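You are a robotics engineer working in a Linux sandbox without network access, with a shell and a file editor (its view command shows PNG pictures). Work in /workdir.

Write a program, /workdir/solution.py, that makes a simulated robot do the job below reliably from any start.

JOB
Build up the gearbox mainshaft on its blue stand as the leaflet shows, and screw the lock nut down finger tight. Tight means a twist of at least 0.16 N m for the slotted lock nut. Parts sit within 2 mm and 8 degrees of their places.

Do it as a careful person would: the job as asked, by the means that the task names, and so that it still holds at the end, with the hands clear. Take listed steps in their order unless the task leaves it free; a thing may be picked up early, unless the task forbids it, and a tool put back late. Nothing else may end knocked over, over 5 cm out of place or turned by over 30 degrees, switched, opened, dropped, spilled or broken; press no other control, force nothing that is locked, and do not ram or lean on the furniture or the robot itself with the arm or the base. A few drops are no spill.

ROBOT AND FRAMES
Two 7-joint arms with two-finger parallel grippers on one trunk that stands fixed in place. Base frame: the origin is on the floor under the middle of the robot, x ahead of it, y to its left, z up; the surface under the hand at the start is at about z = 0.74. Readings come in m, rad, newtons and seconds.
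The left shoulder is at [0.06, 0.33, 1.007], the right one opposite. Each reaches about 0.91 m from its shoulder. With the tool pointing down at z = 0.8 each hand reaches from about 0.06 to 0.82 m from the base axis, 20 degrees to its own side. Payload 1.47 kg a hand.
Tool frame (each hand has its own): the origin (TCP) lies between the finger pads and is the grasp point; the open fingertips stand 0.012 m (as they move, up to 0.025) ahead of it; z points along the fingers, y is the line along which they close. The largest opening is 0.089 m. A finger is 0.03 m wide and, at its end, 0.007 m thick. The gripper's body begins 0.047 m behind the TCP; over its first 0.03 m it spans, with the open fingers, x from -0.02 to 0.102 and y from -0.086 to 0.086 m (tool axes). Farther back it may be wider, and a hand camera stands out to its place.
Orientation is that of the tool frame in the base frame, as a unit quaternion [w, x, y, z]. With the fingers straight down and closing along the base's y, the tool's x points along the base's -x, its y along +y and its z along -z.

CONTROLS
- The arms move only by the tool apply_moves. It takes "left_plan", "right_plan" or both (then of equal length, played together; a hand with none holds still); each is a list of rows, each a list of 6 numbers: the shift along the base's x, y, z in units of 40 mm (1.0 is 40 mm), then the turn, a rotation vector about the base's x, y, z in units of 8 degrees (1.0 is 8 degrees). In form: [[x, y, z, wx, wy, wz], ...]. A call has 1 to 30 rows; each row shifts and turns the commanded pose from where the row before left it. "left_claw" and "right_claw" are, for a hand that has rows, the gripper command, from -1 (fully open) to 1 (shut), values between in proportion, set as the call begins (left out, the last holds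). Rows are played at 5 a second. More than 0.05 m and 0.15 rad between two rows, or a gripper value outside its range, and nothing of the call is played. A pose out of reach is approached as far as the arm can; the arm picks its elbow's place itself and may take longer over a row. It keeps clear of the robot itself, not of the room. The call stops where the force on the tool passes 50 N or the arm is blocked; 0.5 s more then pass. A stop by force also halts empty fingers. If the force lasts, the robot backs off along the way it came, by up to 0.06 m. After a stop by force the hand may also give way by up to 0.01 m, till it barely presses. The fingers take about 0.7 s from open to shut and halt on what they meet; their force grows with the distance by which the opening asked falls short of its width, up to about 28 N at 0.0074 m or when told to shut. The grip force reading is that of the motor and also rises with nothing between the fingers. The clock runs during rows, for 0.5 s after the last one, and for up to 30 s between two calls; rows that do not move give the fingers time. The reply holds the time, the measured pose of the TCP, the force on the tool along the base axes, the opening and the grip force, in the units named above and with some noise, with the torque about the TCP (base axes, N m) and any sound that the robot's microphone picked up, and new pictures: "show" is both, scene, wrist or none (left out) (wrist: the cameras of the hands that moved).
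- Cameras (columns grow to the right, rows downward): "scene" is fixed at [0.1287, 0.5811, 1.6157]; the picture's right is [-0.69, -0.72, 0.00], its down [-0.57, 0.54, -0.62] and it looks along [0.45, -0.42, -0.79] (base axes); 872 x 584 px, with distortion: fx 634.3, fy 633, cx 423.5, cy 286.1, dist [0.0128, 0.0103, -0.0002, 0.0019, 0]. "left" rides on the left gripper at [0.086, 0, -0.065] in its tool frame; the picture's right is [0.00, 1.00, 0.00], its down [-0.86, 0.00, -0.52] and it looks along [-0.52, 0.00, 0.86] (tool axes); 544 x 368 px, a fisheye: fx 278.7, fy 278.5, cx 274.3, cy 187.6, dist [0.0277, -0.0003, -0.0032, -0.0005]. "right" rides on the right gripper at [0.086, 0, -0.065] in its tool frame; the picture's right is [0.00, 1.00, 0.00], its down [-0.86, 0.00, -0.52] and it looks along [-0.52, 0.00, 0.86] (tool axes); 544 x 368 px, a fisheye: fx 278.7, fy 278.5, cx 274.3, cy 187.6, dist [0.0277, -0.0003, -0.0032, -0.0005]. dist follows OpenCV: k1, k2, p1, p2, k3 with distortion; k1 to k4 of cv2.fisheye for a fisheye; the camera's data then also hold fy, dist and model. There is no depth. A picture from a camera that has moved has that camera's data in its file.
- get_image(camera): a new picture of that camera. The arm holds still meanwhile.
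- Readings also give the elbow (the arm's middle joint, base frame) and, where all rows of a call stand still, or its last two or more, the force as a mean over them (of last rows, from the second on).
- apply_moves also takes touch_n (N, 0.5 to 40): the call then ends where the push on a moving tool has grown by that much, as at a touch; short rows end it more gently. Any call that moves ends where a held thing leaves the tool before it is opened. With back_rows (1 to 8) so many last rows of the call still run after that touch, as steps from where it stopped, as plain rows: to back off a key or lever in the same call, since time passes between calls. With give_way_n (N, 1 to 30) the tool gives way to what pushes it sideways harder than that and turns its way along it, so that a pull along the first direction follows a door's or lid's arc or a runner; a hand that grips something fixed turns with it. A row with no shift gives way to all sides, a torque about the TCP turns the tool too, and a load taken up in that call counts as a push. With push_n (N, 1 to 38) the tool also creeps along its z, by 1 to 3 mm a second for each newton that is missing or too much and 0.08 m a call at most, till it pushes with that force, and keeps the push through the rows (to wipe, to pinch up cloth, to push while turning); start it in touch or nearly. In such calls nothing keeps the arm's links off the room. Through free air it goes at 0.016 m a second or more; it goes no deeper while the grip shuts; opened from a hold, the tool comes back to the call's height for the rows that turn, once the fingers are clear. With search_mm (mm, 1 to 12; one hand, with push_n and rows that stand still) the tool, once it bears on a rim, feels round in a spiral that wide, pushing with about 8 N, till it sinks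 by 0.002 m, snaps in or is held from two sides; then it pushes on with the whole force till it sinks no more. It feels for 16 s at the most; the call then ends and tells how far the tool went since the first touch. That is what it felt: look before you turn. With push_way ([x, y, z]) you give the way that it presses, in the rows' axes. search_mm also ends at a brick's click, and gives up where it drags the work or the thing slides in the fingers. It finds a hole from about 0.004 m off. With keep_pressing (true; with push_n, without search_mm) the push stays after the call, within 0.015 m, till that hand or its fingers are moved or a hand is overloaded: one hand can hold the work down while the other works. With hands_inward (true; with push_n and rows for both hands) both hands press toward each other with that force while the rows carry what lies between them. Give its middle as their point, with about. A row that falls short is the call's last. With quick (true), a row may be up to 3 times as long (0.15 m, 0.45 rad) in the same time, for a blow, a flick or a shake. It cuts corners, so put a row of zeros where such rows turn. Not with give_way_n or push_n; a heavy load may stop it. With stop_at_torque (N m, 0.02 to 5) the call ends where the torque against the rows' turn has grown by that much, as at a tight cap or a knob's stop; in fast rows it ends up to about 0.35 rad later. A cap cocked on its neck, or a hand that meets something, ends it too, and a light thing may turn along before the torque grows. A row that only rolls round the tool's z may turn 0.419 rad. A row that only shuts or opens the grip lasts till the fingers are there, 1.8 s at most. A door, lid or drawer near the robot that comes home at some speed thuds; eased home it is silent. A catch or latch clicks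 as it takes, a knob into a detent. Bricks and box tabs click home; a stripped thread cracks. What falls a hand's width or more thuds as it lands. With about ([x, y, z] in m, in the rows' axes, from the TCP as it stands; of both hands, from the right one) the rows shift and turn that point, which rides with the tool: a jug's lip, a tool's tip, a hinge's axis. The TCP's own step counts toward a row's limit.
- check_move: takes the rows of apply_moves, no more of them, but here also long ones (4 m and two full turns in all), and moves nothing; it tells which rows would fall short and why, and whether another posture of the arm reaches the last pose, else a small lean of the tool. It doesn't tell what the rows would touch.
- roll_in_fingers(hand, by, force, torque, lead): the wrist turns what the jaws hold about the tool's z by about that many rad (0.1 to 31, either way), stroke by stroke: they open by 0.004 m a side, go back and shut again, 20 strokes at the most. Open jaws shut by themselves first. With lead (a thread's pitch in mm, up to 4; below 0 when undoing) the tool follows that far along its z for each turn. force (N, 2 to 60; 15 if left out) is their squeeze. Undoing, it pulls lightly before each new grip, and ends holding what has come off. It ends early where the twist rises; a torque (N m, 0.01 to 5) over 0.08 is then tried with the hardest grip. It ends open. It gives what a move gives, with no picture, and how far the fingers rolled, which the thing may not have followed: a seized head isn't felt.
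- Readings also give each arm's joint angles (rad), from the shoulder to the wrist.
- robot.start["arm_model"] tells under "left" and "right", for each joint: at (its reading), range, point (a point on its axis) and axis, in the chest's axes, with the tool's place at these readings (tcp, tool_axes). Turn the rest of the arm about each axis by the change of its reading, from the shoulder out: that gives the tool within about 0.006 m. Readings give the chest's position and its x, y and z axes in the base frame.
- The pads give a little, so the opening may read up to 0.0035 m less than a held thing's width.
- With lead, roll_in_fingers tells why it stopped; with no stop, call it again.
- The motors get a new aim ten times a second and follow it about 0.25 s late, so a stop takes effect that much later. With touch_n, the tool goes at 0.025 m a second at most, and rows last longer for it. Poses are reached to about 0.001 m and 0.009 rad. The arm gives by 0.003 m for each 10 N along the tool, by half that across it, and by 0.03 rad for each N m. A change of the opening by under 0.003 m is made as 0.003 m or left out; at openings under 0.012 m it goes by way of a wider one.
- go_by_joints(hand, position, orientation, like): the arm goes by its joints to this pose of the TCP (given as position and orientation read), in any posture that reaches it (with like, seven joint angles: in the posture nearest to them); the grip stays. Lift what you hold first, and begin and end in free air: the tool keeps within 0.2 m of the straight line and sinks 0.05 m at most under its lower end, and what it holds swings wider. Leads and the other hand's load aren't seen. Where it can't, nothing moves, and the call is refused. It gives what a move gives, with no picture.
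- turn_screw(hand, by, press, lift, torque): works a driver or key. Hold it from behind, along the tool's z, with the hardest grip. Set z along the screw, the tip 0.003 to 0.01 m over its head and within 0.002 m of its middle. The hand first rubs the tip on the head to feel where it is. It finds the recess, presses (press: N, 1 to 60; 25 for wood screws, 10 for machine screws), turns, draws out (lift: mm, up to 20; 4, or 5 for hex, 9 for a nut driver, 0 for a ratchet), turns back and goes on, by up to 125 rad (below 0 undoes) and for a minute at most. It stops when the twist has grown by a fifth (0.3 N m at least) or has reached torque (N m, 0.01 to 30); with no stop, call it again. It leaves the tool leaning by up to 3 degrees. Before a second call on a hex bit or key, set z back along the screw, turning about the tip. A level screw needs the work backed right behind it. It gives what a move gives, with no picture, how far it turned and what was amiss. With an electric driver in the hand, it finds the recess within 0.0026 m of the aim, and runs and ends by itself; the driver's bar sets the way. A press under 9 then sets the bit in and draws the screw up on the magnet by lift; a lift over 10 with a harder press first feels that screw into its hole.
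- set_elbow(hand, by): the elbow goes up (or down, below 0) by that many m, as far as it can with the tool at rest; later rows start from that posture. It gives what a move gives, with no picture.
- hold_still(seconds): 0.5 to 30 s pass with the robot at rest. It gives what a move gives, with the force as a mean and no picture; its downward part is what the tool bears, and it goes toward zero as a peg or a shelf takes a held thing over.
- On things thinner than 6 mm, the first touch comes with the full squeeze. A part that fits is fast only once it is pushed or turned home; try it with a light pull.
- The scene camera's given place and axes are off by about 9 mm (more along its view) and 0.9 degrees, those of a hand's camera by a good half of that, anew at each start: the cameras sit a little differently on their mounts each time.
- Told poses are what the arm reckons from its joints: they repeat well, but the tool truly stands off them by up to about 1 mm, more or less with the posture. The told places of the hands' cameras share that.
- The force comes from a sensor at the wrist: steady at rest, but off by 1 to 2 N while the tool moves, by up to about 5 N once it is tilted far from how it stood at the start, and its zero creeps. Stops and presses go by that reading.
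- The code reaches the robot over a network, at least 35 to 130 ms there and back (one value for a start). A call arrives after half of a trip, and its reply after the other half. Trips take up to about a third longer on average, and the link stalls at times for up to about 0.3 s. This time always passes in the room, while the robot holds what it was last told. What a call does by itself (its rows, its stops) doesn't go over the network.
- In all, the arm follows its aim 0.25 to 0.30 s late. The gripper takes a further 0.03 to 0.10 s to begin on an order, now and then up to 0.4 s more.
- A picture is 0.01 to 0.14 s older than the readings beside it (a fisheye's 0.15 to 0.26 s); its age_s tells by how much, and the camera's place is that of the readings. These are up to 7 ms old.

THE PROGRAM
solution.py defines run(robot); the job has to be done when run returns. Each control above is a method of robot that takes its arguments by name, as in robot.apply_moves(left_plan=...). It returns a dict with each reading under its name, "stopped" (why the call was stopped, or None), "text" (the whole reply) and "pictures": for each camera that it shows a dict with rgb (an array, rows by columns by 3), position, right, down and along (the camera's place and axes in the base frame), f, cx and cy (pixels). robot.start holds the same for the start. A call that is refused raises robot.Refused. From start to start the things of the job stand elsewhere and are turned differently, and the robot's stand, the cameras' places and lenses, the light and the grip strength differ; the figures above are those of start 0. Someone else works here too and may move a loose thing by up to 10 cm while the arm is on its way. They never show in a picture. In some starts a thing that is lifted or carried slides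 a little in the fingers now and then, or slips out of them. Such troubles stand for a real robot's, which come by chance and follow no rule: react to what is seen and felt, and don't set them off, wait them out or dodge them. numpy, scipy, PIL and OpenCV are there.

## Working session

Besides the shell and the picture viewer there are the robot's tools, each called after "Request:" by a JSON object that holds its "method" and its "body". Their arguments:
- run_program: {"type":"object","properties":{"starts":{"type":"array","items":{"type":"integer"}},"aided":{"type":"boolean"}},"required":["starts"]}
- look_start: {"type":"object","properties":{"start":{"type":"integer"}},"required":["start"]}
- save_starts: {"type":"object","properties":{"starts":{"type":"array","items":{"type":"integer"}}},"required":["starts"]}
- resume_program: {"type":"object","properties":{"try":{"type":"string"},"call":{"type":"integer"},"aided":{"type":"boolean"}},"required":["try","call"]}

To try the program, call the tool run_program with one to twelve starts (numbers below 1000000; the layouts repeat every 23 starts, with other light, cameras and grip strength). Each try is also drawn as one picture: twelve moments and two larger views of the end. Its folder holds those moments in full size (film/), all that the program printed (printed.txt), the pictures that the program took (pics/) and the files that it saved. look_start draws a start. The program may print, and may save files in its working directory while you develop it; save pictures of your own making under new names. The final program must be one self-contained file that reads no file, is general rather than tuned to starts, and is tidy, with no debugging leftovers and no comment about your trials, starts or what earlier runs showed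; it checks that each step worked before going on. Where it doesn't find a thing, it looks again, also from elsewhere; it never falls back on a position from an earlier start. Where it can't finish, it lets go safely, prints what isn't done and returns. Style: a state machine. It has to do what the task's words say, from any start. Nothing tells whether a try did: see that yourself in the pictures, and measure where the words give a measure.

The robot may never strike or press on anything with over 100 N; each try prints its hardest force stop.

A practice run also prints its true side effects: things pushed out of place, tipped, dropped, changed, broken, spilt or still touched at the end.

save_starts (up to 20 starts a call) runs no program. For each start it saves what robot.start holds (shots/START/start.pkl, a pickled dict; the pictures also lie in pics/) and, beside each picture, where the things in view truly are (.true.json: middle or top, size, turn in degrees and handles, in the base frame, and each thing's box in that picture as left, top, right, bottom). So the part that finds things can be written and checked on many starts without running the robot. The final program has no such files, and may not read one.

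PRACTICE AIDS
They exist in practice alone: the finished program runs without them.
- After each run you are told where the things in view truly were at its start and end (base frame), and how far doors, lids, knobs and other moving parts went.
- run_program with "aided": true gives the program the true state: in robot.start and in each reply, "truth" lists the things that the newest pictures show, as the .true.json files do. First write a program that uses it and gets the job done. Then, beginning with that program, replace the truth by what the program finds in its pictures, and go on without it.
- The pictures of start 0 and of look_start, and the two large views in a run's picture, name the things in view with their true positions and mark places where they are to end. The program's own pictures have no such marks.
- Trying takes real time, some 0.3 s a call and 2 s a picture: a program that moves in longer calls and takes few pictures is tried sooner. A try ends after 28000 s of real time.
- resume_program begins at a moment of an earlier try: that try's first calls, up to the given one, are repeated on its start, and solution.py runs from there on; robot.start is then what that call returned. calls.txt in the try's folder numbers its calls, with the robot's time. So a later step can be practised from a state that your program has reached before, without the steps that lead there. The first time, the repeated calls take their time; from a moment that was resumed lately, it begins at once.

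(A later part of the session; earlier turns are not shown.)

Request:
{"method": "run_program", "body": {"starts": [200,201,202,203,204,205,206,207,208,209,210,211], "aided": true}}

```text
start 200: the program ran to its end; ended at 1500 s after 974 calls; force stops 0; side effects: none; picture: runs/028_start200/film.png
truly, at the start (base frame, m): bronze thrust washer middle [0.657, -0.089, 0.759], turned -72.0 degrees; large needle bearing middle [0.84, -0.119, 0.753], turned -108.0 degrees; large gear middle [0.8, 0.486, 0.758], turned 157.0 degrees; brass synchro ring middle [0.707, 0.023, 0.761], turned -72.0 degrees; splined hub middle [0.755, 0.302, 0.756], turned -69.0 degrees; grooved sleeve middle [0.76, 0.147, 0.75], turned -79.0 degrees; brass synchro ring middle [0.735, -0.062, 0.761], turned -72.0 degrees; small needle bearing middle [0.441, 0.146, 0.752], turned -167.0 degrees; medium gear middle [0.423, 0.28, 0.752], turned -44.0 degrees; black spacer middle [0.468, -0.039, 0.755], turned 43.0 degrees; small gear middle [0.624, 0.454, 0.757], turned -165.0 degrees; ball bearing middle [0.547, 0.163, 0.746], turned 32.0 degrees; steel washer middle [0.528, -0.131, 0.759], turned -72.0 degrees; slotted lock nut middle [0.524, 0.264, 0.751], turned -112.0 degrees
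truly, at the end (base frame, m): large gear middle [0.64, 0.177, 0.8], turned 97.0 degrees; grooved sleeve middle [0.64, 0.177, 0.821], turned -88.0 degrees; brass synchro ring middle [0.64, 0.177, 0.832], turned 65.0 degrees; medium gear middle [0.64, 0.177, 0.841], turned -28.0 degrees; black spacer middle [0.64, 0.177, 0.86], turned 91.0 degrees; small gear middle [0.64, 0.177, 0.877], turned 178.0 degrees; ball bearing middle [0.64, 0.177, 0.892], turned 28.0 degrees; steel washer middle [0.64, 0.177, 0.899], turned -36.0 degrees; slotted lock nut middle [0.64, 0.177, 0.907], turned -125.0 degrees
bronze thrust washer: -0.4 mm from its seat
large needle bearing: a move went out of reach
large needle bearing: a move went out of reach
large needle bearing: -0.5 mm from its seat
large gear: -0.3 mm from its seat
brass synchro ring: -0.9 mm from its seat
splined hub: -0.0 mm from its seat
grooved sleeve: -0.5 mm from its seat
brass synchro ring: the brass synchro ring slipped out of the fingers
brass synchro ring: neither hand can reach it
brass synchro ring: neither hand can reach it
brass synchro ring: neither hand can reach it
brass synchro ring: -0.7 mm from its seat
small needle bearing: -0.2 mm from its seat
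medium gear: -0.1 mm from its seat
black spacer: +0.0 mm from its seat
small gear: +0.3 mm from its seat
ball bearing: +0.3 mm from its seat
steel washer: +0.1 mm from its seat
slotted lock nut: +9.9 mm from its seat
slotted lock nut: +0.5 mm from its seat
The mainshaft is built up and the lock nut is tight.

start 201: the program ran to its end; ended at 1214 s after 736 calls; force stops 0; side effects: none; picture: runs/028_start201/film.png
truly, at the start (base frame, m): bronze thrust washer middle [0.66, -0.068, 0.759], turned -90.0 degrees; large needle bearing middle [0.508, 0.149, 0.753], turned 169.0 degrees; large gear middle [0.621, 0.564, 0.753], turned -18.0 degrees; brass synchro ring middle [0.743, 0.022, 0.761], turned -90.0 degrees; splined hub middle [0.427, 0.356, 0.748], turned -155.0 degrees; grooved sleeve middle [0.532, 0.374, 0.758], turned 43.0 degrees; brass synchro ring middle [0.743, -0.068, 0.761], turned -90.0 degrees; small needle bearing middle [0.567, 0.113, 0.752], turned -165.0 degrees; medium gear middle [0.756, 0.168, 0.752], turned 144.0 degrees; black spacer middle [0.713, -0.161, 0.747], turned -35.0 degrees; small gear middle [0.425, 0.159, 0.749], turned -66.0 degrees; ball bearing middle [0.653, 0.078, 0.752], turned 99.0 degrees; steel washer middle [0.525, -0.068, 0.759], turned -90.0 degrees; slotted lock nut middle [0.545, 0.235, 0.746], turned -17.0 degrees
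truly, at the end (base frame, m): large gear middle [0.64, 0.177, 0.8], turned -88.0 degrees; grooved sleeve middle [0.64, 0.178, 0.821], turned 48.0 degrees; brass synchro ring middle [0.64, 0.177, 0.832], turned 150.0 degrees; medium gear middle [0.64, 0.177, 0.841], turned 130.0 degrees; black spacer middle [0.64, 0.177, 0.86], turned -41.0 degrees; small gear middle [0.64, 0.177, 0.877], turned 2.0 degrees; ball bearing middle [0.64, 0.177, 0.892], turned -21.0 degrees; steel washer middle [0.64, 0.177, 0.899], turned -49.0 degrees; slotted lock nut middle [0.64, 0.177, 0.907], turned -10.0 degrees
bronze thrust washer: -0.6 mm from its seat
large needle bearing: -0.6 mm from its seat
large gear: -0.6 mm from its seat
brass synchro ring: -0.9 mm from its seat
splined hub: -0.3 mm from its seat
grooved sleeve: it has moved
grooved sleeve: -0.9 mm from its seat
brass synchro ring: -1.1 mm from its seat
small needle bearing: -0.6 mm from its seat
medium gear: -0.2 mm from its seat
black spacer: -0.3 mm from its seat
small gear: +0.0 mm from its seat
ball bearing: +0.1 mm from its seat
steel washer: -0.4 mm from its seat
slotted lock nut: +9.7 mm from its seat
slotted lock nut: +0.7 mm from its seat
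The mainshaft is built up and the lock nut is tight.

start 202: the program ran to its end; ended at 1091 s after 707 calls; force stops 0; side effects: none; picture: runs/028_start202/film.png
truly, at the start (base frame, m): bronze thrust washer middle [0.67, -0.004, 0.759], turned -89.0 degrees; large needle bearing middle [0.375, 0.02, 0.753], turned -27.0 degrees; large gear middle [0.728, 0.515, 0.761], turned 84.0 degrees; brass synchro ring middle [0.751, 0.088, 0.761], turned -89.0 degrees; splined hub middle [0.565, 0.628, 0.748], turned 162.0 degrees; grooved sleeve middle [0.654, 0.303, 0.759], turned 77.0 degrees; brass synchro ring middle [0.753, -0.002, 0.761], turned -89.0 degrees; small needle bearing middle [0.766, 0.203, 0.752], turned -100.0 degrees; medium gear middle [0.44, 0.218, 0.752], turned 161.0 degrees; black spacer middle [0.711, -0.065, 0.752], turned -85.0 degrees; small gear middle [0.641, 0.424, 0.757], turned 42.0 degrees; ball bearing middle [0.435, 0.119, 0.746], turned -10.0 degrees; steel washer middle [0.535, -0.007, 0.759], turned -89.0 degrees; slotted lock nut middle [0.555, 0.532, 0.752], turned 120.0 degrees
truly, at the end (base frame, m): large gear middle [0.64, 0.227, 0.8], turned 10.0 degrees; grooved sleeve middle [0.64, 0.227, 0.821], turned 89.0 degrees; brass synchro ring middle [0.64, 0.227, 0.832], turned 137.0 degrees; medium gear middle [0.64, 0.227, 0.841], turned -180.0 degrees; black spacer middle [0.64, 0.227, 0.86], turned -101.0 degrees; small gear middle [0.64, 0.227, 0.877], turned 62.0 degrees; ball bearing middle [0.64, 0.227, 0.892], turned 40.0 degrees; steel washer middle [0.64, 0.227, 0.899], turned -41.0 degrees; slotted lock nut middle [0.64, 0.227, 0.907], turned 79.0 degrees
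bronze thrust washer: -0.2 mm from its seat
large needle bearing: -0.4 mm from its seat
large gear: -0.2 mm from its seat
brass synchro ring: -0.5 mm from its seat
splined hub: +0.0 mm from its seat
grooved sleeve: -0.5 mm from its seat
brass synchro ring: -0.5 mm from its seat
small needle bearing: -0.3 mm from its seat
medium gear: -0.0 mm from its seat
black spacer: +0.1 mm from its seat
small gear: +0.3 mm from its seat
ball bearing: +0.2 mm from its seat
steel washer: +0.0 mm from its seat
slotted lock nut: +13.0 mm from its seat
slotted lock nut: the slotted lock nut slipped out of the fingers
slotted lock nut: +10.0 mm from its seat
slotted lock nut: +0.9 mm from its seat
The mainshaft is built up and the lock nut is tight.

start 203: the program ran to its end; ended at 1121 s after 690 calls; force stops 0; side effects: none; picture: runs/028_start203/film.png
truly, at the start (base frame, m): bronze thrust washer middle [0.685, -0.026, 0.759], turned -89.0 degrees; large needle bearing middle [0.455, 0.091, 0.753], turned 56.0 degrees; large gear middle [0.671, 0.605, 0.753], turned 122.0 degrees; brass synchro ring middle [0.767, 0.065, 0.761], turned -89.0 degrees; splined hub middle [0.392, 0.304, 0.748], turned 95.0 degrees; grooved sleeve middle [0.499, 0.186, 0.75], turned 99.0 degrees; brass synchro ring middle [0.768, -0.025, 0.761], turned -89.0 degrees; small needle bearing middle [0.719, 0.167, 0.752], turned 57.0 degrees; medium gear middle [0.749, 0.263, 0.752], turned 128.0 degrees; black spacer middle [0.553, -0.135, 0.747], turned -150.0 degrees; small gear middle [0.614, 0.456, 0.757], turned -152.0 degrees; ball bearing middle [0.461, -0.09, 0.746], turned 61.0 degrees; steel washer middle [0.55, -0.027, 0.759], turned -89.0 degrees; slotted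 lock nut middle [0.702, 0.523, 0.754], turned -118.0 degrees; yellow hose middle [0.558, -0.293, 0.743]
truly, at the end (base frame, m): large gear middle [0.64, 0.227, 0.8], turned 21.0 degrees; grooved sleeve middle [0.64, 0.227, 0.821], turned 128.0 degrees; brass synchro ring middle [0.641, 0.227, 0.832], turned -129.0 degrees; medium gear middle [0.64, 0.227, 0.841], turned 112.0 degrees; black spacer middle [0.64, 0.227, 0.86], turned -126.0 degrees; small gear middle [0.64, 0.227, 0.877], turned 178.0 degrees; ball bearing middle [0.64, 0.227, 0.892], turned 111.0 degrees; steel washer middle [0.64, 0.227, 0.899], turned -36.0 degrees; slotted lock nut middle [0.64, 0.227, 0.907], turned 175.0 degrees
bronze thrust washer: -0.1 mm from its seat
large needle bearing: -0.3 mm from its seat
large gear: -0.3 mm from its seat
brass synchro ring: -0.3 mm from its seat
splined hub: -0.2 mm from its seat
grooved sleeve: -0.7 mm from its seat
brass synchro ring: -0.7 mm from its seat
small needle bearing: -0.4 mm from its seat
medium gear: -0.3 mm from its seat
black spacer: -0.1 mm from its seat
small gear: -0.0 mm from its seat
ball bearing: +0.0 mm from its seat
steel washer: -0.1 mm from its seat
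slotted lock nut: +9.6 mm from its seat
slotted lock nut: +0.5 mm from its seat
The mainshaft is built up and the lock nut is tight.

start 204: the program ran to its end; ended at 1122 s after 688 calls; force stops 0; side effects: none; picture: runs/028_start204/film.png
truly, at the start (base frame, m): bronze thrust washer middle [0.673, 0.023, 0.759], turned -85.0 degrees; large needle bearing middle [0.426, 0.31, 0.753], turned -172.0 degrees; large gear middle [0.617, 0.584, 0.761], turned -29.0 degrees; brass synchro ring middle [0.749, 0.12, 0.761], turned -85.0 degrees; splined hub middle [0.669, 0.406, 0.754], turned -74.0 degrees; grooved sleeve middle [0.749, 0.455, 0.758], turned 21.0 degrees; brass synchro ring middle [0.756, 0.03, 0.761], turned -85.0 degrees; small needle bearing middle [0.768, 0.219, 0.752], turned -124.0 degrees; medium gear middle [0.489, 0.395, 0.757], turned 9.0 degrees; black spacer middle [0.518, 0.111, 0.755], turned 3.0 degrees; small gear middle [0.706, 0.569, 0.757], turned 69.0 degrees; ball bearing middle [0.548, 0.237, 0.746], turned -142.0 degrees; steel washer middle [0.539, 0.013, 0.759], turned -85.0 degrees; slotted lock nut middle [0.483, 0.296, 0.746], turned 80.0 degrees
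truly, at the end (base frame, m): large gear middle [0.64, 0.277, 0.8], turned -107.0 degrees; grooved sleeve middle [0.64, 0.277, 0.821], turned -9.0 degrees; brass synchro ring middle [0.64, 0.277, 0.832], turned -134.0 degrees; medium gear middle [0.64, 0.277, 0.841], turned 24.0 degrees; black spacer middle [0.64, 0.277, 0.86], turned -1.0 degrees; small gear middle [0.64, 0.277, 0.877], turned 2.0 degrees; ball bearing middle [0.64, 0.277, 0.892], turned -156.0 degrees; steel washer middle [0.64, 0.277, 0.899], turned -44.0 degrees; slotted lock nut middle [0.64, 0.277, 0.907], turned 81.0 degrees
bronze thrust washer: -0.4 mm from its seat
large needle bearing: -0.7 mm from its seat
large gear: -0.1 mm from its seat
brass synchro ring: -0.7 mm from its seat
splined hub: -0.1 mm from its seat
grooved sleeve: -0.5 mm from its seat
brass synchro ring: -0.8 mm from its seat
small needle bearing: -0.4 mm from its seat
medium gear: -0.1 mm from its seat
black spacer: -0.1 mm from its seat
small gear: +0.3 mm from its seat
ball bearing: +0.1 mm from its seat
steel washer: +0.2 mm from its seat
slotted lock nut: +9.8 mm from its seat
slotted lock nut: +0.7 mm from its seat
The mainshaft is built up and the lock nut is tight.

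start 205: the program ran to its end; ended at 1172 s after 762 calls; force stops 0; side effects: none; picture: runs/028_start205/film.png
truly, at the start (base frame, m): bronze thrust washer middle [0.664, -0.208, 0.759], turned -94.0 degrees; large needle bearing middle [0.437, 0.055, 0.753], turned -126.0 degrees; large gear middle [0.599, 0.273, 0.761], turned -125.0 degrees; brass synchro ring middle [0.752, -0.123, 0.761], turned -94.0 degrees; splined hub middle [0.521, 0.383, 0.756], turned 18.0 degrees; grooved sleeve middle [0.705, 0.06, 0.756], turned 169.0 degrees; brass synchro ring middle [0.747, -0.213, 0.761], turned -94.0 degrees; small needle bearing middle [0.443, -0.056, 0.752], turned -4.0 degrees; medium gear middle [0.538, 0.123, 0.752], turned 124.0 degrees; black spacer middle [0.573, -0.148, 0.755], turned 146.0 degrees; small gear middle [0.496, 0.285, 0.757], turned -2.0 degrees; ball bearing middle [0.584, 0.003, 0.746], turned -49.0 degrees; steel washer middle [0.529, -0.199, 0.759], turned -94.0 degrees; slotted lock nut middle [0.679, 0.377, 0.746], turned 114.0 degrees; yellow hose middle [0.558, -0.443, 0.743]
truly, at the end (base frame, m): large gear middle [0.64, 0.077, 0.8], turned -126.0 degrees; brass synchro ring middle [0.64, 0.077, 0.81], turned 158.0 degrees; grooved sleeve middle [0.64, 0.077, 0.821], turned 132.0 degrees; brass synchro ring middle [0.64, 0.077, 0.832], turned -137.0 degrees; medium gear middle [0.64, 0.077, 0.841], turned 141.0 degrees; black spacer middle [0.64, 0.077, 0.86], turned 128.0 degrees; small gear middle [0.64, 0.077, 0.877], turned 61.0 degrees; ball bearing middle [0.64, 0.077, 0.892], turned -149.0 degrees; steel washer middle [0.64, 0.077, 0.899], turned -77.0 degrees; slotted lock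 nut middle [0.64, 0.077, 0.907], turned 117.0 degrees; parts board middle [0.503, 0.292, 0.751], turned -104.0 degrees
bronze thrust washer: -0.2 mm from its seat
large needle bearing: it is not where it was seen
large needle bearing: -0.6 mm from its seat
large gear: -0.3 mm from its seat
brass synchro ring: -0.4 mm from its seat
splined hub: -0.1 mm from its seat
grooved sleeve: -0.5 mm from its seat
brass synchro ring: -0.7 mm from its seat
small needle bearing: -0.1 mm from its seat
medium gear: -0.1 mm from its seat
black spacer: -0.2 mm from its seat
small gear: +0.0 mm from its seat
ball bearing: -0.0 mm from its seat
steel washer: +0.2 mm from its seat
slotted lock nut: +9.5 mm from its seat
slotted lock nut: +0.9 mm from its seat
The mainshaft is built up and the lock nut is tight.

start 206: the program ran to its end; ended at 1172 s after 753 calls; force stops 0; side effects: none; picture: runs/028_start206/film.png
truly, at the start (base frame, m): bronze thrust washer middle [0.653, -0.114, 0.759], turned -96.0 degrees; large needle bearing middle [0.378, 0.147, 0.753], turned 134.0 degrees; large gear middle [0.581, 0.523, 0.753], turned -141.0 degrees; brass synchro ring middle [0.746, -0.033, 0.761], turned -96.0 degrees; splined hub middle [0.558, 0.172, 0.748], turned 24.0 degrees; grooved sleeve middle [0.551, 0.288, 0.758], turned 18.0 degrees; brass synchro ring middle [0.736, -0.123, 0.761], turned -96.0 degrees; small needle bearing middle [0.739, 0.09, 0.752], turned -92.0 degrees; medium gear middle [0.732, 0.177, 0.752], turned 170.0 degrees; black spacer middle [0.445, 0.156, 0.747], turned 121.0 degrees; small gear middle [0.751, 0.349, 0.757], turned 159.0 degrees; ball bearing middle [0.403, 0.0, 0.746], turned 174.0 degrees; steel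 washer middle [0.519, -0.099, 0.759], turned -96.0 degrees; slotted lock nut middle [0.697, 0.509, 0.746], turned -147.0 degrees
truly, at the end (base frame, m): large gear middle [0.64, 0.177, 0.8], turned 157.0 degrees; grooved sleeve middle [0.64, 0.177, 0.821], turned 29.0 degrees; brass synchro ring middle [0.64, 0.177, 0.832], turned -134.0 degrees; medium gear middle [0.64, 0.177, 0.841], turned 166.0 degrees; black spacer middle [0.64, 0.177, 0.86], turned 143.0 degrees; small gear middle [0.64, 0.177, 0.877], turned 122.0 degrees; ball bearing middle [0.64, 0.177, 0.892], turned -141.0 degrees; steel washer middle [0.64, 0.177, 0.899], turned -61.0 degrees; slotted lock nut middle [0.64, 0.177, 0.907], turned 159.0 degrees
bronze thrust washer: +0.0 mm from its seat
large needle bearing: +0.0 mm from its seat
large gear: -0.0 mm from its seat
brass synchro ring: +0.1 mm from its seat
splined hub: +0.1 mm from its seat
grooved sleeve: -0.5 mm from its seat
brass synchro ring: -0.5 mm from its seat
small needle bearing: -0.5 mm from its seat
medium gear: -0.0 mm from its seat
black spacer: +0.2 mm from its seat
small gear: +0.2 mm from its seat
ball bearing: the ball bearing slipped out of the fingers
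ball bearing: +0.4 mm from its seat
steel washer: -0.1 mm from its seat
slotted lock nut: +10.0 mm from its seat
slotted lock nut: +1.0 mm from its seat
The mainshaft is built up and the lock nut is tight.

start 207: the program ran to its end; ended at 1126 s after 681 calls; force stops 0; side effects: none; picture: runs/028_start207/film.png
truly, at the start (base frame, m): bronze thrust washer middle [0.569, -0.072, 0.759], turned -88.0 degrees; large needle bearing middle [0.499, -0.073, 0.761], turned 48.0 degrees; large gear middle [0.42, 0.412, 0.753], turned 16.0 degrees; brass synchro ring middle [0.649, 0.021, 0.761], turned -88.0 degrees; splined hub middle [0.68, 0.441, 0.756], turned 151.0 degrees; grooved sleeve middle [0.558, 0.226, 0.75], turned 153.0 degrees; brass synchro ring middle [0.652, -0.069, 0.761], turned -88.0 degrees; small needle bearing middle [0.474, 0.151, 0.752], turned 167.0 degrees; medium gear middle [0.822, 0.47, 0.752], turned 168.0 degrees; black spacer middle [0.565, 0.118, 0.747], turned 68.0 degrees; small gear middle [0.354, 0.231, 0.749], turned 14.0 degrees; ball bearing middle [0.734, 0.143, 0.746], turned -108.0 degrees; steel washer middle [0.434, -0.078, 0.759], turned -88.0 degrees; slotted lock nut middle [0.712, 0.26, 0.746], turned 101.0 degrees; parts board middle [0.542, -0.029, 0.751], turned -88.0 degrees
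truly, at the end (base frame, m): large gear middle [0.64, 0.177, 0.8], turned 10.0 degrees; grooved sleeve middle [0.64, 0.177, 0.821], turned 111.0 degrees; brass synchro ring middle [0.64, 0.177, 0.832], turned -128.0 degrees; medium gear middle [0.64, 0.177, 0.841], turned 102.0 degrees; black spacer middle [0.64, 0.177, 0.86], turned -87.0 degrees; small gear middle [0.64, 0.177, 0.877], turned 61.0 degrees; ball bearing middle [0.64, 0.177, 0.892], turned 114.0 degrees; steel washer middle [0.64, 0.177, 0.899], turned -46.0 degrees; slotted lock nut middle [0.64, 0.177, 0.907], turned 92.0 degrees; parts board middle [0.635, 0.377, 0.751], turned -90.0 degrees
bronze thrust washer: +0.3 mm from its seat
large needle bearing: -0.3 mm from its seat
large gear: +0.1 mm from its seat
brass synchro ring: -0.3 mm from its seat
splined hub: +0.0 mm from its seat
grooved sleeve: -0.5 mm from its seat
brass synchro ring: -0.3 mm from its seat
small needle bearing: -0.3 mm from its seat
medium gear: -0.1 mm from its seat
black spacer: +0.2 mm from its seat
small gear: +0.3 mm from its seat
ball bearing: +0.4 mm from its seat
steel washer: +0.4 mm from its seat
slotted lock nut: +9.8 mm from its seat
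slotted lock nut: +1.1 mm from its seat
The mainshaft is built up and the lock nut is tight.

start 208: the program ran to its end; ended at 1313 s after 829 calls; force stops 0; side effects: none; picture: runs/028_start208/film.png
truly, at the start (base frame, m): bronze thrust washer middle [0.609, -0.153, 0.759], turned -99.0 degrees; large needle bearing middle [0.582, 0.005, 0.757], turned 49.0 degrees; large gear middle [0.56, 0.412, 0.761], turned -24.0 degrees; brass synchro ring middle [0.706, -0.078, 0.761], turned -99.0 degrees; splined hub middle [0.526, 0.162, 0.748], turned -155.0 degrees; grooved sleeve middle [0.466, 0.313, 0.758], turned 26.0 degrees; brass synchro ring middle [0.691, -0.167, 0.761], turned -99.0 degrees; small needle bearing middle [0.752, 0.109, 0.752], turned -143.0 degrees; medium gear middle [0.588, 0.282, 0.76], turned 49.0 degrees; black spacer middle [0.711, 0.048, 0.747], turned -92.0 degrees; small gear middle [0.859, 0.371, 0.749], turned -23.0 degrees; ball bearing middle [0.545, 0.074, 0.746], turned -122.0 degrees; steel washer middle [0.476, -0.131, 0.759], turned -99.0 degrees; slotted lock nut middle [0.624, 0.193, 0.751], turned 17.0 degrees
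truly, at the end (base frame, m): large gear middle [0.639, 0.128, 0.8], turned -22.0 degrees; grooved sleeve middle [0.64, 0.127, 0.821], turned 32.0 degrees; brass synchro ring middle [0.64, 0.127, 0.832], turned -116.0 degrees; medium gear middle [0.64, 0.127, 0.841], turned 43.0 degrees; black spacer middle [0.64, 0.127, 0.86], turned 119.0 degrees; small gear middle [0.64, 0.127, 0.877], turned -58.0 degrees; ball bearing middle [0.64, 0.127, 0.892], turned -126.0 degrees; steel washer middle [0.64, 0.127, 0.899], turned -51.0 degrees; slotted lock nut middle [0.64, 0.127, 0.907], turned 9.0 degrees; parts board middle [0.611, 0.345, 0.751], turned -84.0 degrees
bronze thrust washer: -0.0 mm from its seat
large needle bearing: -0.5 mm from its seat
large gear: -0.2 mm from its seat
brass synchro ring: -0.2 mm from its seat
splined hub: +0.0 mm from its seat
grooved sleeve: -0.6 mm from its seat
brass synchro ring: -0.6 mm from its seat
small needle bearing: the fingers met something on their way down
small needle bearing: the fingers met something on their way down
small needle bearing: -0.2 mm from its seat
medium gear: -0.1 mm from its seat
black spacer: -0.1 mm from its seat
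small gear: +0.2 mm from its seat
ball bearing: +0.1 mm from its seat
steel washer: +0.4 mm from its seat
slotted lock nut: +9.9 mm from its seat
slotted lock nut: +1.1 mm from its seat
The mainshaft is built up and the lock nut is tight.

start 209: the program ran to its end; ended at 1122 s after 730 calls; force stops 0; side effects: none; picture: runs/028_start209/film.png
truly, at the start (base frame, m): bronze thrust washer middle [0.617, -0.1, 0.759], turned -100.0 degrees; large needle bearing middle [0.738, 0.16, 0.753], turned -77.0 degrees; large gear middle [0.671, 0.454, 0.761], turned 103.0 degrees; brass synchro ring middle [0.714, -0.026, 0.761], turned -100.0 degrees; splined hub middle [0.526, 0.179, 0.748], turned -88.0 degrees; grooved sleeve middle [0.472, 0.344, 0.756], turned 165.0 degrees; brass synchro ring middle [0.698, -0.115, 0.761], turned -100.0 degrees; small needle bearing middle [0.658, 0.019, 0.76], turned 146.0 degrees; medium gear middle [0.367, 0.38, 0.752], turned 93.0 degrees; black spacer middle [0.616, -0.164, 0.752], turned -1.0 degrees; small gear middle [0.771, 0.469, 0.757], turned -38.0 degrees; ball bearing middle [0.436, 0.143, 0.746], turned -37.0 degrees; steel washer middle [0.484, -0.076, 0.759], turned -100.0 degrees; slotted lock nut middle [0.63, 0.245, 0.746], turned 18.0 degrees
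truly, at the end (base frame, m): large gear middle [0.64, 0.177, 0.8], turned 63.0 degrees; grooved sleeve middle [0.64, 0.177, 0.821], turned -128.0 degrees; brass synchro ring middle [0.64, 0.177, 0.832], turned -118.0 degrees; medium gear middle [0.64, 0.177, 0.841], turned 108.0 degrees; black spacer middle [0.64, 0.177, 0.86], turned -1.0 degrees; small gear middle [0.64, 0.177, 0.877], turned -58.0 degrees; ball bearing middle [0.64, 0.177, 0.892], turned 39.0 degrees; steel washer middle [0.64, 0.177, 0.899], turned -46.0 degrees; slotted lock nut middle [0.64, 0.177, 0.907], turned 12.0 degrees; parts board middle [0.635, 0.377, 0.751], turned -90.0 degrees
bronze thrust washer: -0.4 mm from its seat
large needle bearing: -0.3 mm from its seat
large gear: -0.3 mm from its seat
brass synchro ring: -0.7 mm from its seat
splined hub: -0.0 mm from its seat
grooved sleeve: it is not where it was seen
grooved sleeve: -0.5 mm from its seat
brass synchro ring: -0.1 mm from its seat
small needle bearing: -0.2 mm from its seat
medium gear: -0.1 mm from its seat
black spacer: +0.1 mm from its seat
small gear: +0.4 mm from its seat
ball bearing: +0.3 mm from its seat
steel washer: +0.1 mm from its seat
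slotted lock nut: +9.8 mm from its seat
slotted lock nut: +0.9 mm from its seat
The mainshaft is built up and the lock nut is tight.

start 210: the program ran to its end; ended at 1232 s after 793 calls; force stops 0; side effects: none; picture: runs/028_start210/film.png
truly, at the start (base frame, m): bronze thrust washer middle [0.66, -0.068, 0.759], turned -90.0 degrees; large needle bearing middle [0.416, 0.133, 0.753], turned 128.0 degrees; large gear middle [0.768, 0.474, 0.759], turned 97.0 degrees; brass synchro ring middle [0.743, 0.022, 0.761], turned -90.0 degrees; splined hub middle [0.491, 0.194, 0.748], turned 95.0 degrees; grooved sleeve middle [0.735, 0.204, 0.75], turned 113.0 degrees; brass synchro ring middle [0.743, -0.068, 0.761], turned -90.0 degrees; small needle bearing middle [0.552, 0.198, 0.752], turned 170.0 degrees; medium gear middle [0.587, 0.548, 0.752], turned 172.0 degrees; black spacer middle [0.702, -0.161, 0.747], turned -108.0 degrees; small gear middle [0.472, 0.268, 0.756], turned 150.0 degrees; ball bearing middle [0.585, -0.104, 0.754], turned -2.0 degrees; steel washer middle [0.525, -0.068, 0.759], turned -90.0 degrees; slotted lock nut middle [0.615, 0.348, 0.754], turned -170.0 degrees; yellow hose middle [0.558, -0.343, 0.743]; yellow hose plug middle [0.656, -0.317, 0.747], turned -90.0 degrees
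truly, at the end (base frame, m): large gear middle [0.64, 0.177, 0.8], turned 35.0 degrees; grooved sleeve middle [0.64, 0.177, 0.821], turned 110.0 degrees; brass synchro ring middle [0.641, 0.177, 0.832], turned 153.0 degrees; medium gear middle [0.64, 0.177, 0.841], turned 108.0 degrees; black spacer middle [0.64, 0.177, 0.86], turned -127.0 degrees; small gear middle [0.64, 0.177, 0.877], turned -118.0 degrees; ball bearing middle [0.64, 0.177, 0.892], turned 39.0 degrees; steel washer middle [0.64, 0.178, 0.899], turned -46.0 degrees; slotted lock nut middle [0.64, 0.177, 0.907], turned -155.0 degrees; parts board middle [0.611, 0.374, 0.751], turned -89.0 degrees
bronze thrust washer: -0.0 mm from its seat
large needle bearing: -0.5 mm from its seat
large gear: -0.2 mm from its seat
brass synchro ring: -0.2 mm from its seat
splined hub: +0.0 mm from its seat
grooved sleeve: -0.7 mm from its seat
brass synchro ring: it is not where it was seen
brass synchro ring: -0.4 mm from its seat
small needle bearing: -0.4 mm from its seat
medium gear: -0.2 mm from its seat
black spacer: the black spacer slipped out of the fingers
black spacer: -0.2 mm from its seat
small gear: +0.0 mm from its seat
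ball bearing: +0.1 mm from its seat
steel washer: -0.2 mm from its seat
slotted lock nut: +9.7 mm from its seat
slotted lock nut: +1.0 mm from its seat
The mainshaft is built up and the lock nut is tight.

start 211: the program ran to its end; ended at 1088 s after 681 calls; force stops 0; side effects: none; picture: runs/028_start211/film.png
truly, at the start (base frame, m): bronze thrust washer middle [0.53, -0.125, 0.759], turned -93.0 degrees; large needle bearing middle [0.452, 0.141, 0.753], turned -167.0 degrees; large gear middle [0.545, 0.167, 0.753], turned 94.0 degrees; brass synchro ring middle [0.617, -0.039, 0.761], turned -93.0 degrees; splined hub middle [0.471, 0.376, 0.753], turned -88.0 degrees; grooved sleeve middle [0.766, 0.121, 0.75], turned 125.0 degrees; brass synchro ring middle [0.613, -0.129, 0.761], turned -93.0 degrees; small needle bearing middle [0.374, 0.017, 0.76], turned 35.0 degrees; medium gear middle [0.656, 0.464, 0.752], turned 25.0 degrees; black spacer middle [0.434, -0.039, 0.755], turned 26.0 degrees; small gear middle [0.526, 0.457, 0.749], turned 134.0 degrees; ball bearing middle [0.627, -0.263, 0.746], turned -11.0 degrees; steel washer middle [0.395, -0.118, 0.759], turned -93.0 degrees; slotted lock nut middle [0.764, 0.462, 0.746], turned -18.0 degrees; parts board middle [0.507, -0.079, 0.751], turned -93.0 degrees; yellow hose middle [0.558, -0.393, 0.743]
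truly, at the end (base frame, m): large gear middle [0.64, 0.127, 0.8], turned 45.0 degrees; grooved sleeve middle [0.64, 0.127, 0.821], turned 112.0 degrees; brass synchro ring middle [0.64, 0.127, 0.832], turned -118.0 degrees; medium gear middle [0.64, 0.127, 0.841], turned -32.0 degrees; black spacer middle [0.64, 0.127, 0.86], turned 89.0 degrees; small gear middle [0.64, 0.127, 0.877], turned 118.0 degrees; ball bearing middle [0.64, 0.127, 0.892], turned -16.0 degrees; steel washer middle [0.64, 0.127, 0.899], turned -47.0 degrees; slotted lock nut middle [0.64, 0.127, 0.907], turned -78.0 degrees
bronze thrust washer: +0.0 mm from its seat
large needle bearing: -0.2 mm from its seat
large gear: +0.1 mm from its seat
brass synchro ring: +0.1 mm from its seat
splined hub: +0.2 mm from its seat
grooved sleeve: -0.6 mm from its seat
brass synchro ring: -0.4 mm from its seat
small needle bearing: -0.3 mm from its seat
medium gear: +0.5 mm from its seat
black spacer: +0.1 mm from its seat
small gear: +0.4 mm from its seat
ball bearing: +0.3 mm from its seat
steel washer: -0.0 mm from its seat
slotted lock nut: +10.3 mm from its seat
slotted lock nut: +1.2 mm from its seat
The mainshaft is built up and the lock nut is tight.
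```

```bash
cd /workdir; grep -nE '^(==|!!|\*\*)|measure|grasp|truly' runs/028_start200/log.txt | awk '/step 1 /{f=1} /step 2 /{f=0} f' | cut -c1-170 | head -30; echo; grep -nE '^(==|!!|\*\*)|measure|grasp|truly|found brass' runs/028_start200/log.txt | awk '/step 6 /{f=1} /step 7 /{f=0} f' | cut -c1-170 | head -60
```

```text
131:== locate step 1 large needle bearing attempts 0 t=164 cpu=32 real=307
138:   measure large needle bearing at [ 0.8392 -0.1183  0.753 ] tilt 0.0 score 0.48 | err [-0.8  0.7  0. ] true tilt 0 yaw -108.0
139:== pick step 1 large needle bearing attempts 0 t=171 cpu=33 real=314
140:   grasp left None
141:   grasp right lean 50 open 0.048 cost 0.50 p [ 0.8319 -0.1149  0.7702] y [-0.42 -0.91  0.  ]
156:== set_aside step 1 large needle bearing attempts 0 t=193 cpu=34 real=335
169:!! set_aside: a move went out of reach
170:== recover step 1 large needle bearing attempts 1 t=210 cpu=35 real=358
174:!! recover: a move went out of reach
175:== recover step 1 large needle bearing attempts 2 t=213 cpu=35 real=360
179:== survey step 1 large needle bearing attempts 2 t=219 cpu=35 real=365
235:   truly [([0.342, 0.178, 0.753], 0, -82.0)]
236:== locate step 1 large needle bearing attempts 2 t=269 cpu=56 real=432
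244:   measure large needle bearing at [0.3415 0.1791 0.753 ] tilt 0.0 score 0.51 | err [-0.5  1.1  0. ] true tilt 0 yaw -82.0
245:== pick step 1 large needle bearing attempts 2 t=295 cpu=56 real=451
246:   grasp left lean 50 open 0.048 cost 0.52 p [0.3483 0.1834 0.7702] y [-0.53  0.85 -0.  ]
251:   measure large needle bearing at [0.3415 0.179  0.753 ] tilt 0.0 score 0.48 | err [-0.5  1.   0. ] true tilt 0 yaw -82.0
252:   grasp left lean 50 open 0.048 cost 0.49 p [0.3477 0.1841 0.7702] y [-0.63  0.78 -0.  ]
261:== thread step 1 large needle bearing attempts 2 t=310 cpu=57 real=467
276:== check step 1 large needle bearing attempts 2 t=326 cpu=57 real=491

487:== locate step 6 brass synchro ring attempts 0 t=556 cpu=63 real=781
496:   measure brass synchro ring at [ 0.734 -0.062  0.761] tilt 0.0 score 0.58 | err [-1.  0.  0.] true tilt 0 yaw -72.0
497:== pick step 6 brass synchro ring attempts 0 t=565 cpu=63 real=789
498:   grasp left lean 50 open 0.068 cost 0.24 p [ 0.7284 -0.065   0.7808] y [ 0.48 -0.88 -0.  ]
503:   measure brass synchro ring at [ 0.7336 -0.0621  0.761 ] tilt 0.0 score 0.50 | err [-1.4 -0.1  0. ] true tilt 0 yaw -72.0
504:   grasp left lean 50 open 0.068 cost 0.03 p [ 0.7281 -0.0652  0.7808] y [ 0.5  -0.87  0.  ]
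511:== thread step 6 brass synchro ring attempts 0 t=580 cpu=64 real=802
514:  #397 t=584.2 l go_by_ {} -> p=[0.7183 0.089  0.9044] w=0.0000 F=[-0.4  1.9  0.4] T=[-0.2  -0.06 -0.08] stopped (left hand): the held thing left the tool; the comman
515:!! thread: the brass synchro ring slipped out of the fingers
516:== recover step 6 brass synchro ring attempts 1 t=584 cpu=64 real=808
518:== survey step 6 brass synchro ring attempts 1 t=585 cpu=64 real=809
561:   found brass synchro ring [0.7287 0.1091 0.7426] 1 0.12 
569:   truly [([0.64, 0.177, 0.81], 0, 141.0), ([0.729, 0.11, 0.743], 0, -151.0)]
570:== locate step 6 brass synchro ring attempts 1 t=636 cpu=76 real=864
580:   measure brass synchro ring at [0.7279 0.1097 0.7429] tilt 1.0 score 0.51 | err [-1.1 -0.3 -0.1] true tilt 0 yaw -151.0
581:== pick step 6 brass synchro ring attempts 1 t=658 cpu=77 real=881
582:   grasp left None
583:   grasp right None
584:!! pick: neither hand can reach it
585:== recover step 6 brass synchro ring attempts 2 t=658 cpu=77 real=881
587:== survey step 6 brass synchro ring attempts 2 t=659 cpu=77 real=882
629:   found brass synchro ring [0.7286 0.1096 0.7427] 1 0.29 
637:   truly [([0.64, 0.177, 0.81], 0, 141.0), ([0.729, 0.11, 0.743], 0, -151.0)]
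638:== locate step 6 brass synchro ring attempts 2 t=709 cpu=87 real=941
649:   measure brass synchro ring at [0.7282 0.1097 0.7425] tilt 2.3 score 0.50 | err [-0.8 -0.3 -0.5] true tilt 0 yaw -151.0
650:== pick step 6 brass synchro ring attempts 2 t=732 cpu=87 real=958
651:   grasp left None
652:   grasp right None
653:!! pick: neither hand can reach it
654:== recover step 6 brass synchro ring attempts 3 t=732 cpu=87 real=958
656:== survey step 6 brass synchro ring attempts 3 t=733 cpu=87 real=959
698:   found brass synchro ring [0.7281 0.1096 0.743 ] 3 0.04 
706:   truly [([0.64, 0.177, 0.81], 0, 141.0), ([0.729, 0.11, 0.743], 0, -151.0)]
707:== locate step 6 brass synchro ring attempts 3 t=782 cpu=97 real=1014
718:   measure brass synchro ring at [0.7279 0.1095 0.7428] tilt 0.1 score 0.51 | err [-1.1 -0.5 -0.2] true tilt 0 yaw -151.0
719:== pick step 6 brass synchro ring attempts 3 t=803 cpu=98 real=1031
720:   grasp left lean 50 open 0.068 cost 0.83 p [0.7233 0.1052 0.7662] y [ 0.68 -0.73 -0.  ]
727:   measure brass synchro ring at [0.7287 0.1099 0.7432] tilt 2.1 score 0.50 | err [-0.3 -0.1  0.2] true tilt 0 yaw -151.0
728:   grasp left None
729:   grasp right None
730:!! pick: neither hand can reach it
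731:== recover step 6 brass synchro ring attempts 4 t=812 cpu=98 real=1039
733:== survey step 6 brass synchro ring attempts 4 t=813 cpu=98 real=1040
776:   found brass synchro ring [0.7281 0.1099 0.7434] 2 0.25 
784:   truly [([0.64, 0.177, 0.81], 0, 141.0), ([0.729, 0.11, 0.743], 0, -151.0)]
785:== locate step 6 brass synchro ring attempts 4 t=861 cpu=110 real=1090
796:   measure brass synchro ring at [0.728  0.1099 0.7427] tilt 0.4 score 0.51 | err [-1.  -0.1 -0.3] true tilt 0 yaw -151.0
797:== pick step 6 brass synchro ring attempts 4 t=882 cpu=110 real=1105
798:   grasp left lean 50 open 0.060 cost 1.97 p [0.7293 0.1163 0.7661] y [-0.98  0.21 -0.  ]
803:   measure brass synchro ring at [0.7283 0.1101 0.7431] tilt 1.2 score 0.51 | err [-0.7  0.1  0.1] true tilt 0 yaw -151.0
804:   grasp left lean 50 open 0.068 cost 0.88 p [0.724  0.1061 0.7666] y [ 0.69 -0.72  0.  ]
815:== thread step 6 brass synchro ring attempts 4 t=904 cpu=111 real=1123
834:== check step 6 brass synchro ring attempts 4 t=926 cpu=111 real=1153
```

```bash
cd /workdir; grep -nE '^(==|!!|\*\*)|measure|grasp|truly|found small needle|TOUCH|touch_n' runs/028_start208/log.txt | awk '/step 7 /{f=1} /step 8 /{f=0} f' | sed -E 's/stopped in row.*/STOP/' | cut -c1-230 | head -34
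```

```text
428:== locate step 7 small needle bearing attempts 0 t=473 cpu=40 real=739
440:   measure small needle bearing at [0.7521 0.1082 0.752 ] tilt 0.0 score 0.44 | err [ 0.1 -0.8  0. ] true tilt 0 yaw -143.0
441:== pick step 7 small needle bearing attempts 0 t=487 cpu=41 real=751
442:   grasp left lean 50 open 0.044 cost 0.73 p [0.7472 0.1016 0.7704] y [ 0.81 -0.59 -0.  ]
449:   measure small needle bearing at [0.7523 0.1082 0.752 ] tilt 0.0 score 0.41 | err [ 0.3 -0.8  0. ] true tilt 0 yaw -143.0
450:   grasp left lean 50 open 0.044 cost 0.32 p [0.7476 0.1015 0.7704] y [ 0.82 -0.58  0.  ]
455:  #353 t=503.6 l apply_ {'touch_n': 5, 'd': [-0.0, -0.0, -29.0, -0.0, -0.1, -0.1], 'n': 6} -> p=[0.748  0.1008 0.7755] w=0.0435 F=[ 2.8 -1.1  0.9] T=[-0.01  0.24  0.22] STOP
456:  #354 t=504.9 l apply_ {'touch_n': 5, 'd': [-0.4, 0.7, -5.1, -0.1, -0.2, -0.2], 'n': 2} -> p=[0.7475 0.1006 0.7758] w=0.0435 F=[ 2.3 -1.1  1. ] T=[0.01 0.24 0.23] STOP
457:!! pick: the fingers met something on their way down
458:== recover step 7 small needle bearing attempts 1 t=505 cpu=42 real=783
462:== survey step 7 small needle bearing attempts 1 t=508 cpu=42 real=790
505:   found small needle bearing [0.7531 0.108  0.7518] 1 0.34 
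512:   truly [([0.752, 0.109, 0.752], 0, -143.0)]
513:== locate step 7 small needle bearing attempts 1 t=556 cpu=52 real=840
524:   measure small needle bearing at [0.7525 0.1083 0.752 ] tilt 0.0 score 0.44 | err [ 0.5 -0.7  0. ] true tilt 0 yaw -143.0
525:== pick step 7 small needle bearing attempts 1 t=575 cpu=53 real=855
526:   grasp left lean 50 open 0.044 cost 0.42 p [0.75   0.1161 0.7704] y [-0.95 -0.3   0.  ]
531:   measure small needle bearing at [0.7524 0.1083 0.752 ] tilt 0.0 score 0.41 | err [ 0.4 -0.7  0. ] true tilt 0 yaw -143.0
532:   grasp left lean 50 open 0.044 cost 0.43 p [0.7496 0.1161 0.7704] y [-0.94 -0.35  0.  ]
539:  #420 t=586.5 l apply_ {'touch_n': 5, 'd': [-0.2, 0.2, -29.9, 0.0, 0.1, 0.0], 'n': 6} -> p=[0.7492 0.1157 0.7904] w=0.0435 F=[ 1.8 -0.1  0.5] T=[ 0.04  0.06 -0.04] STOP
540:  #421 t=587.8 l apply_ {'touch_n': 5, 'd': [0.4, 0.4, -20.0, 0.0, -0.4, 0.1], 'n': 5} -> p=[0.7496 0.1162 0.7903] w=0.0435 F=[2.6 0.1 0.8] T=[ 0.01  0.14 -0.06] STOP
541:!! pick: the fingers met something on their way down
542:== recover step 7 small needle bearing attempts 2 t=588 cpu=53 real=886
546:== survey step 7 small needle bearing attempts 2 t=592 cpu=53 real=896
591:   found small needle bearing [0.7534 0.1082 0.7521] 2 0.32 
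598:   truly [([0.752, 0.109, 0.752], 0, -143.0)]
599:== locate step 7 small needle bearing attempts 2 t=646 cpu=64 real=957
610:   measure small needle bearing at [0.7526 0.1083 0.752 ] tilt 0.0 score 0.44 | err [ 0.6 -0.7  0. ] true tilt 0 yaw -143.0
611:== pick step 7 small needle bearing attempts 2 t=666 cpu=64 real=974
612:   grasp left lean 50 open 0.044 cost 0.51 p [0.7497 0.116  0.7704] y [-0.93 -0.36  0.  ]
617:   measure small needle bearing at [0.7527 0.1085 0.752 ] tilt 0.0 score 0.41 | err [ 0.7 -0.5  0. ] true tilt 0 yaw -143.0
618:   grasp left lean 50 open 0.044 cost 0.69 p [0.748  0.1017 0.7704] y [ 0.82 -0.57 -0.  ]
627:  #491 t=684.4 l apply_ {'touch_n': 5, 'd': [-0.6, 0.5, -30.8, -0.1, -0.1, -0.1], 'n': 7} -> p=[0.7474 0.1021 0.7699] w=0.0439 F=[ 1.9 -0.5  1.5] T=[-0.05  0.25  0.16] 
630:== thread step 7 small needle bearing attempts 2 t=688 cpu=66 real=997
```

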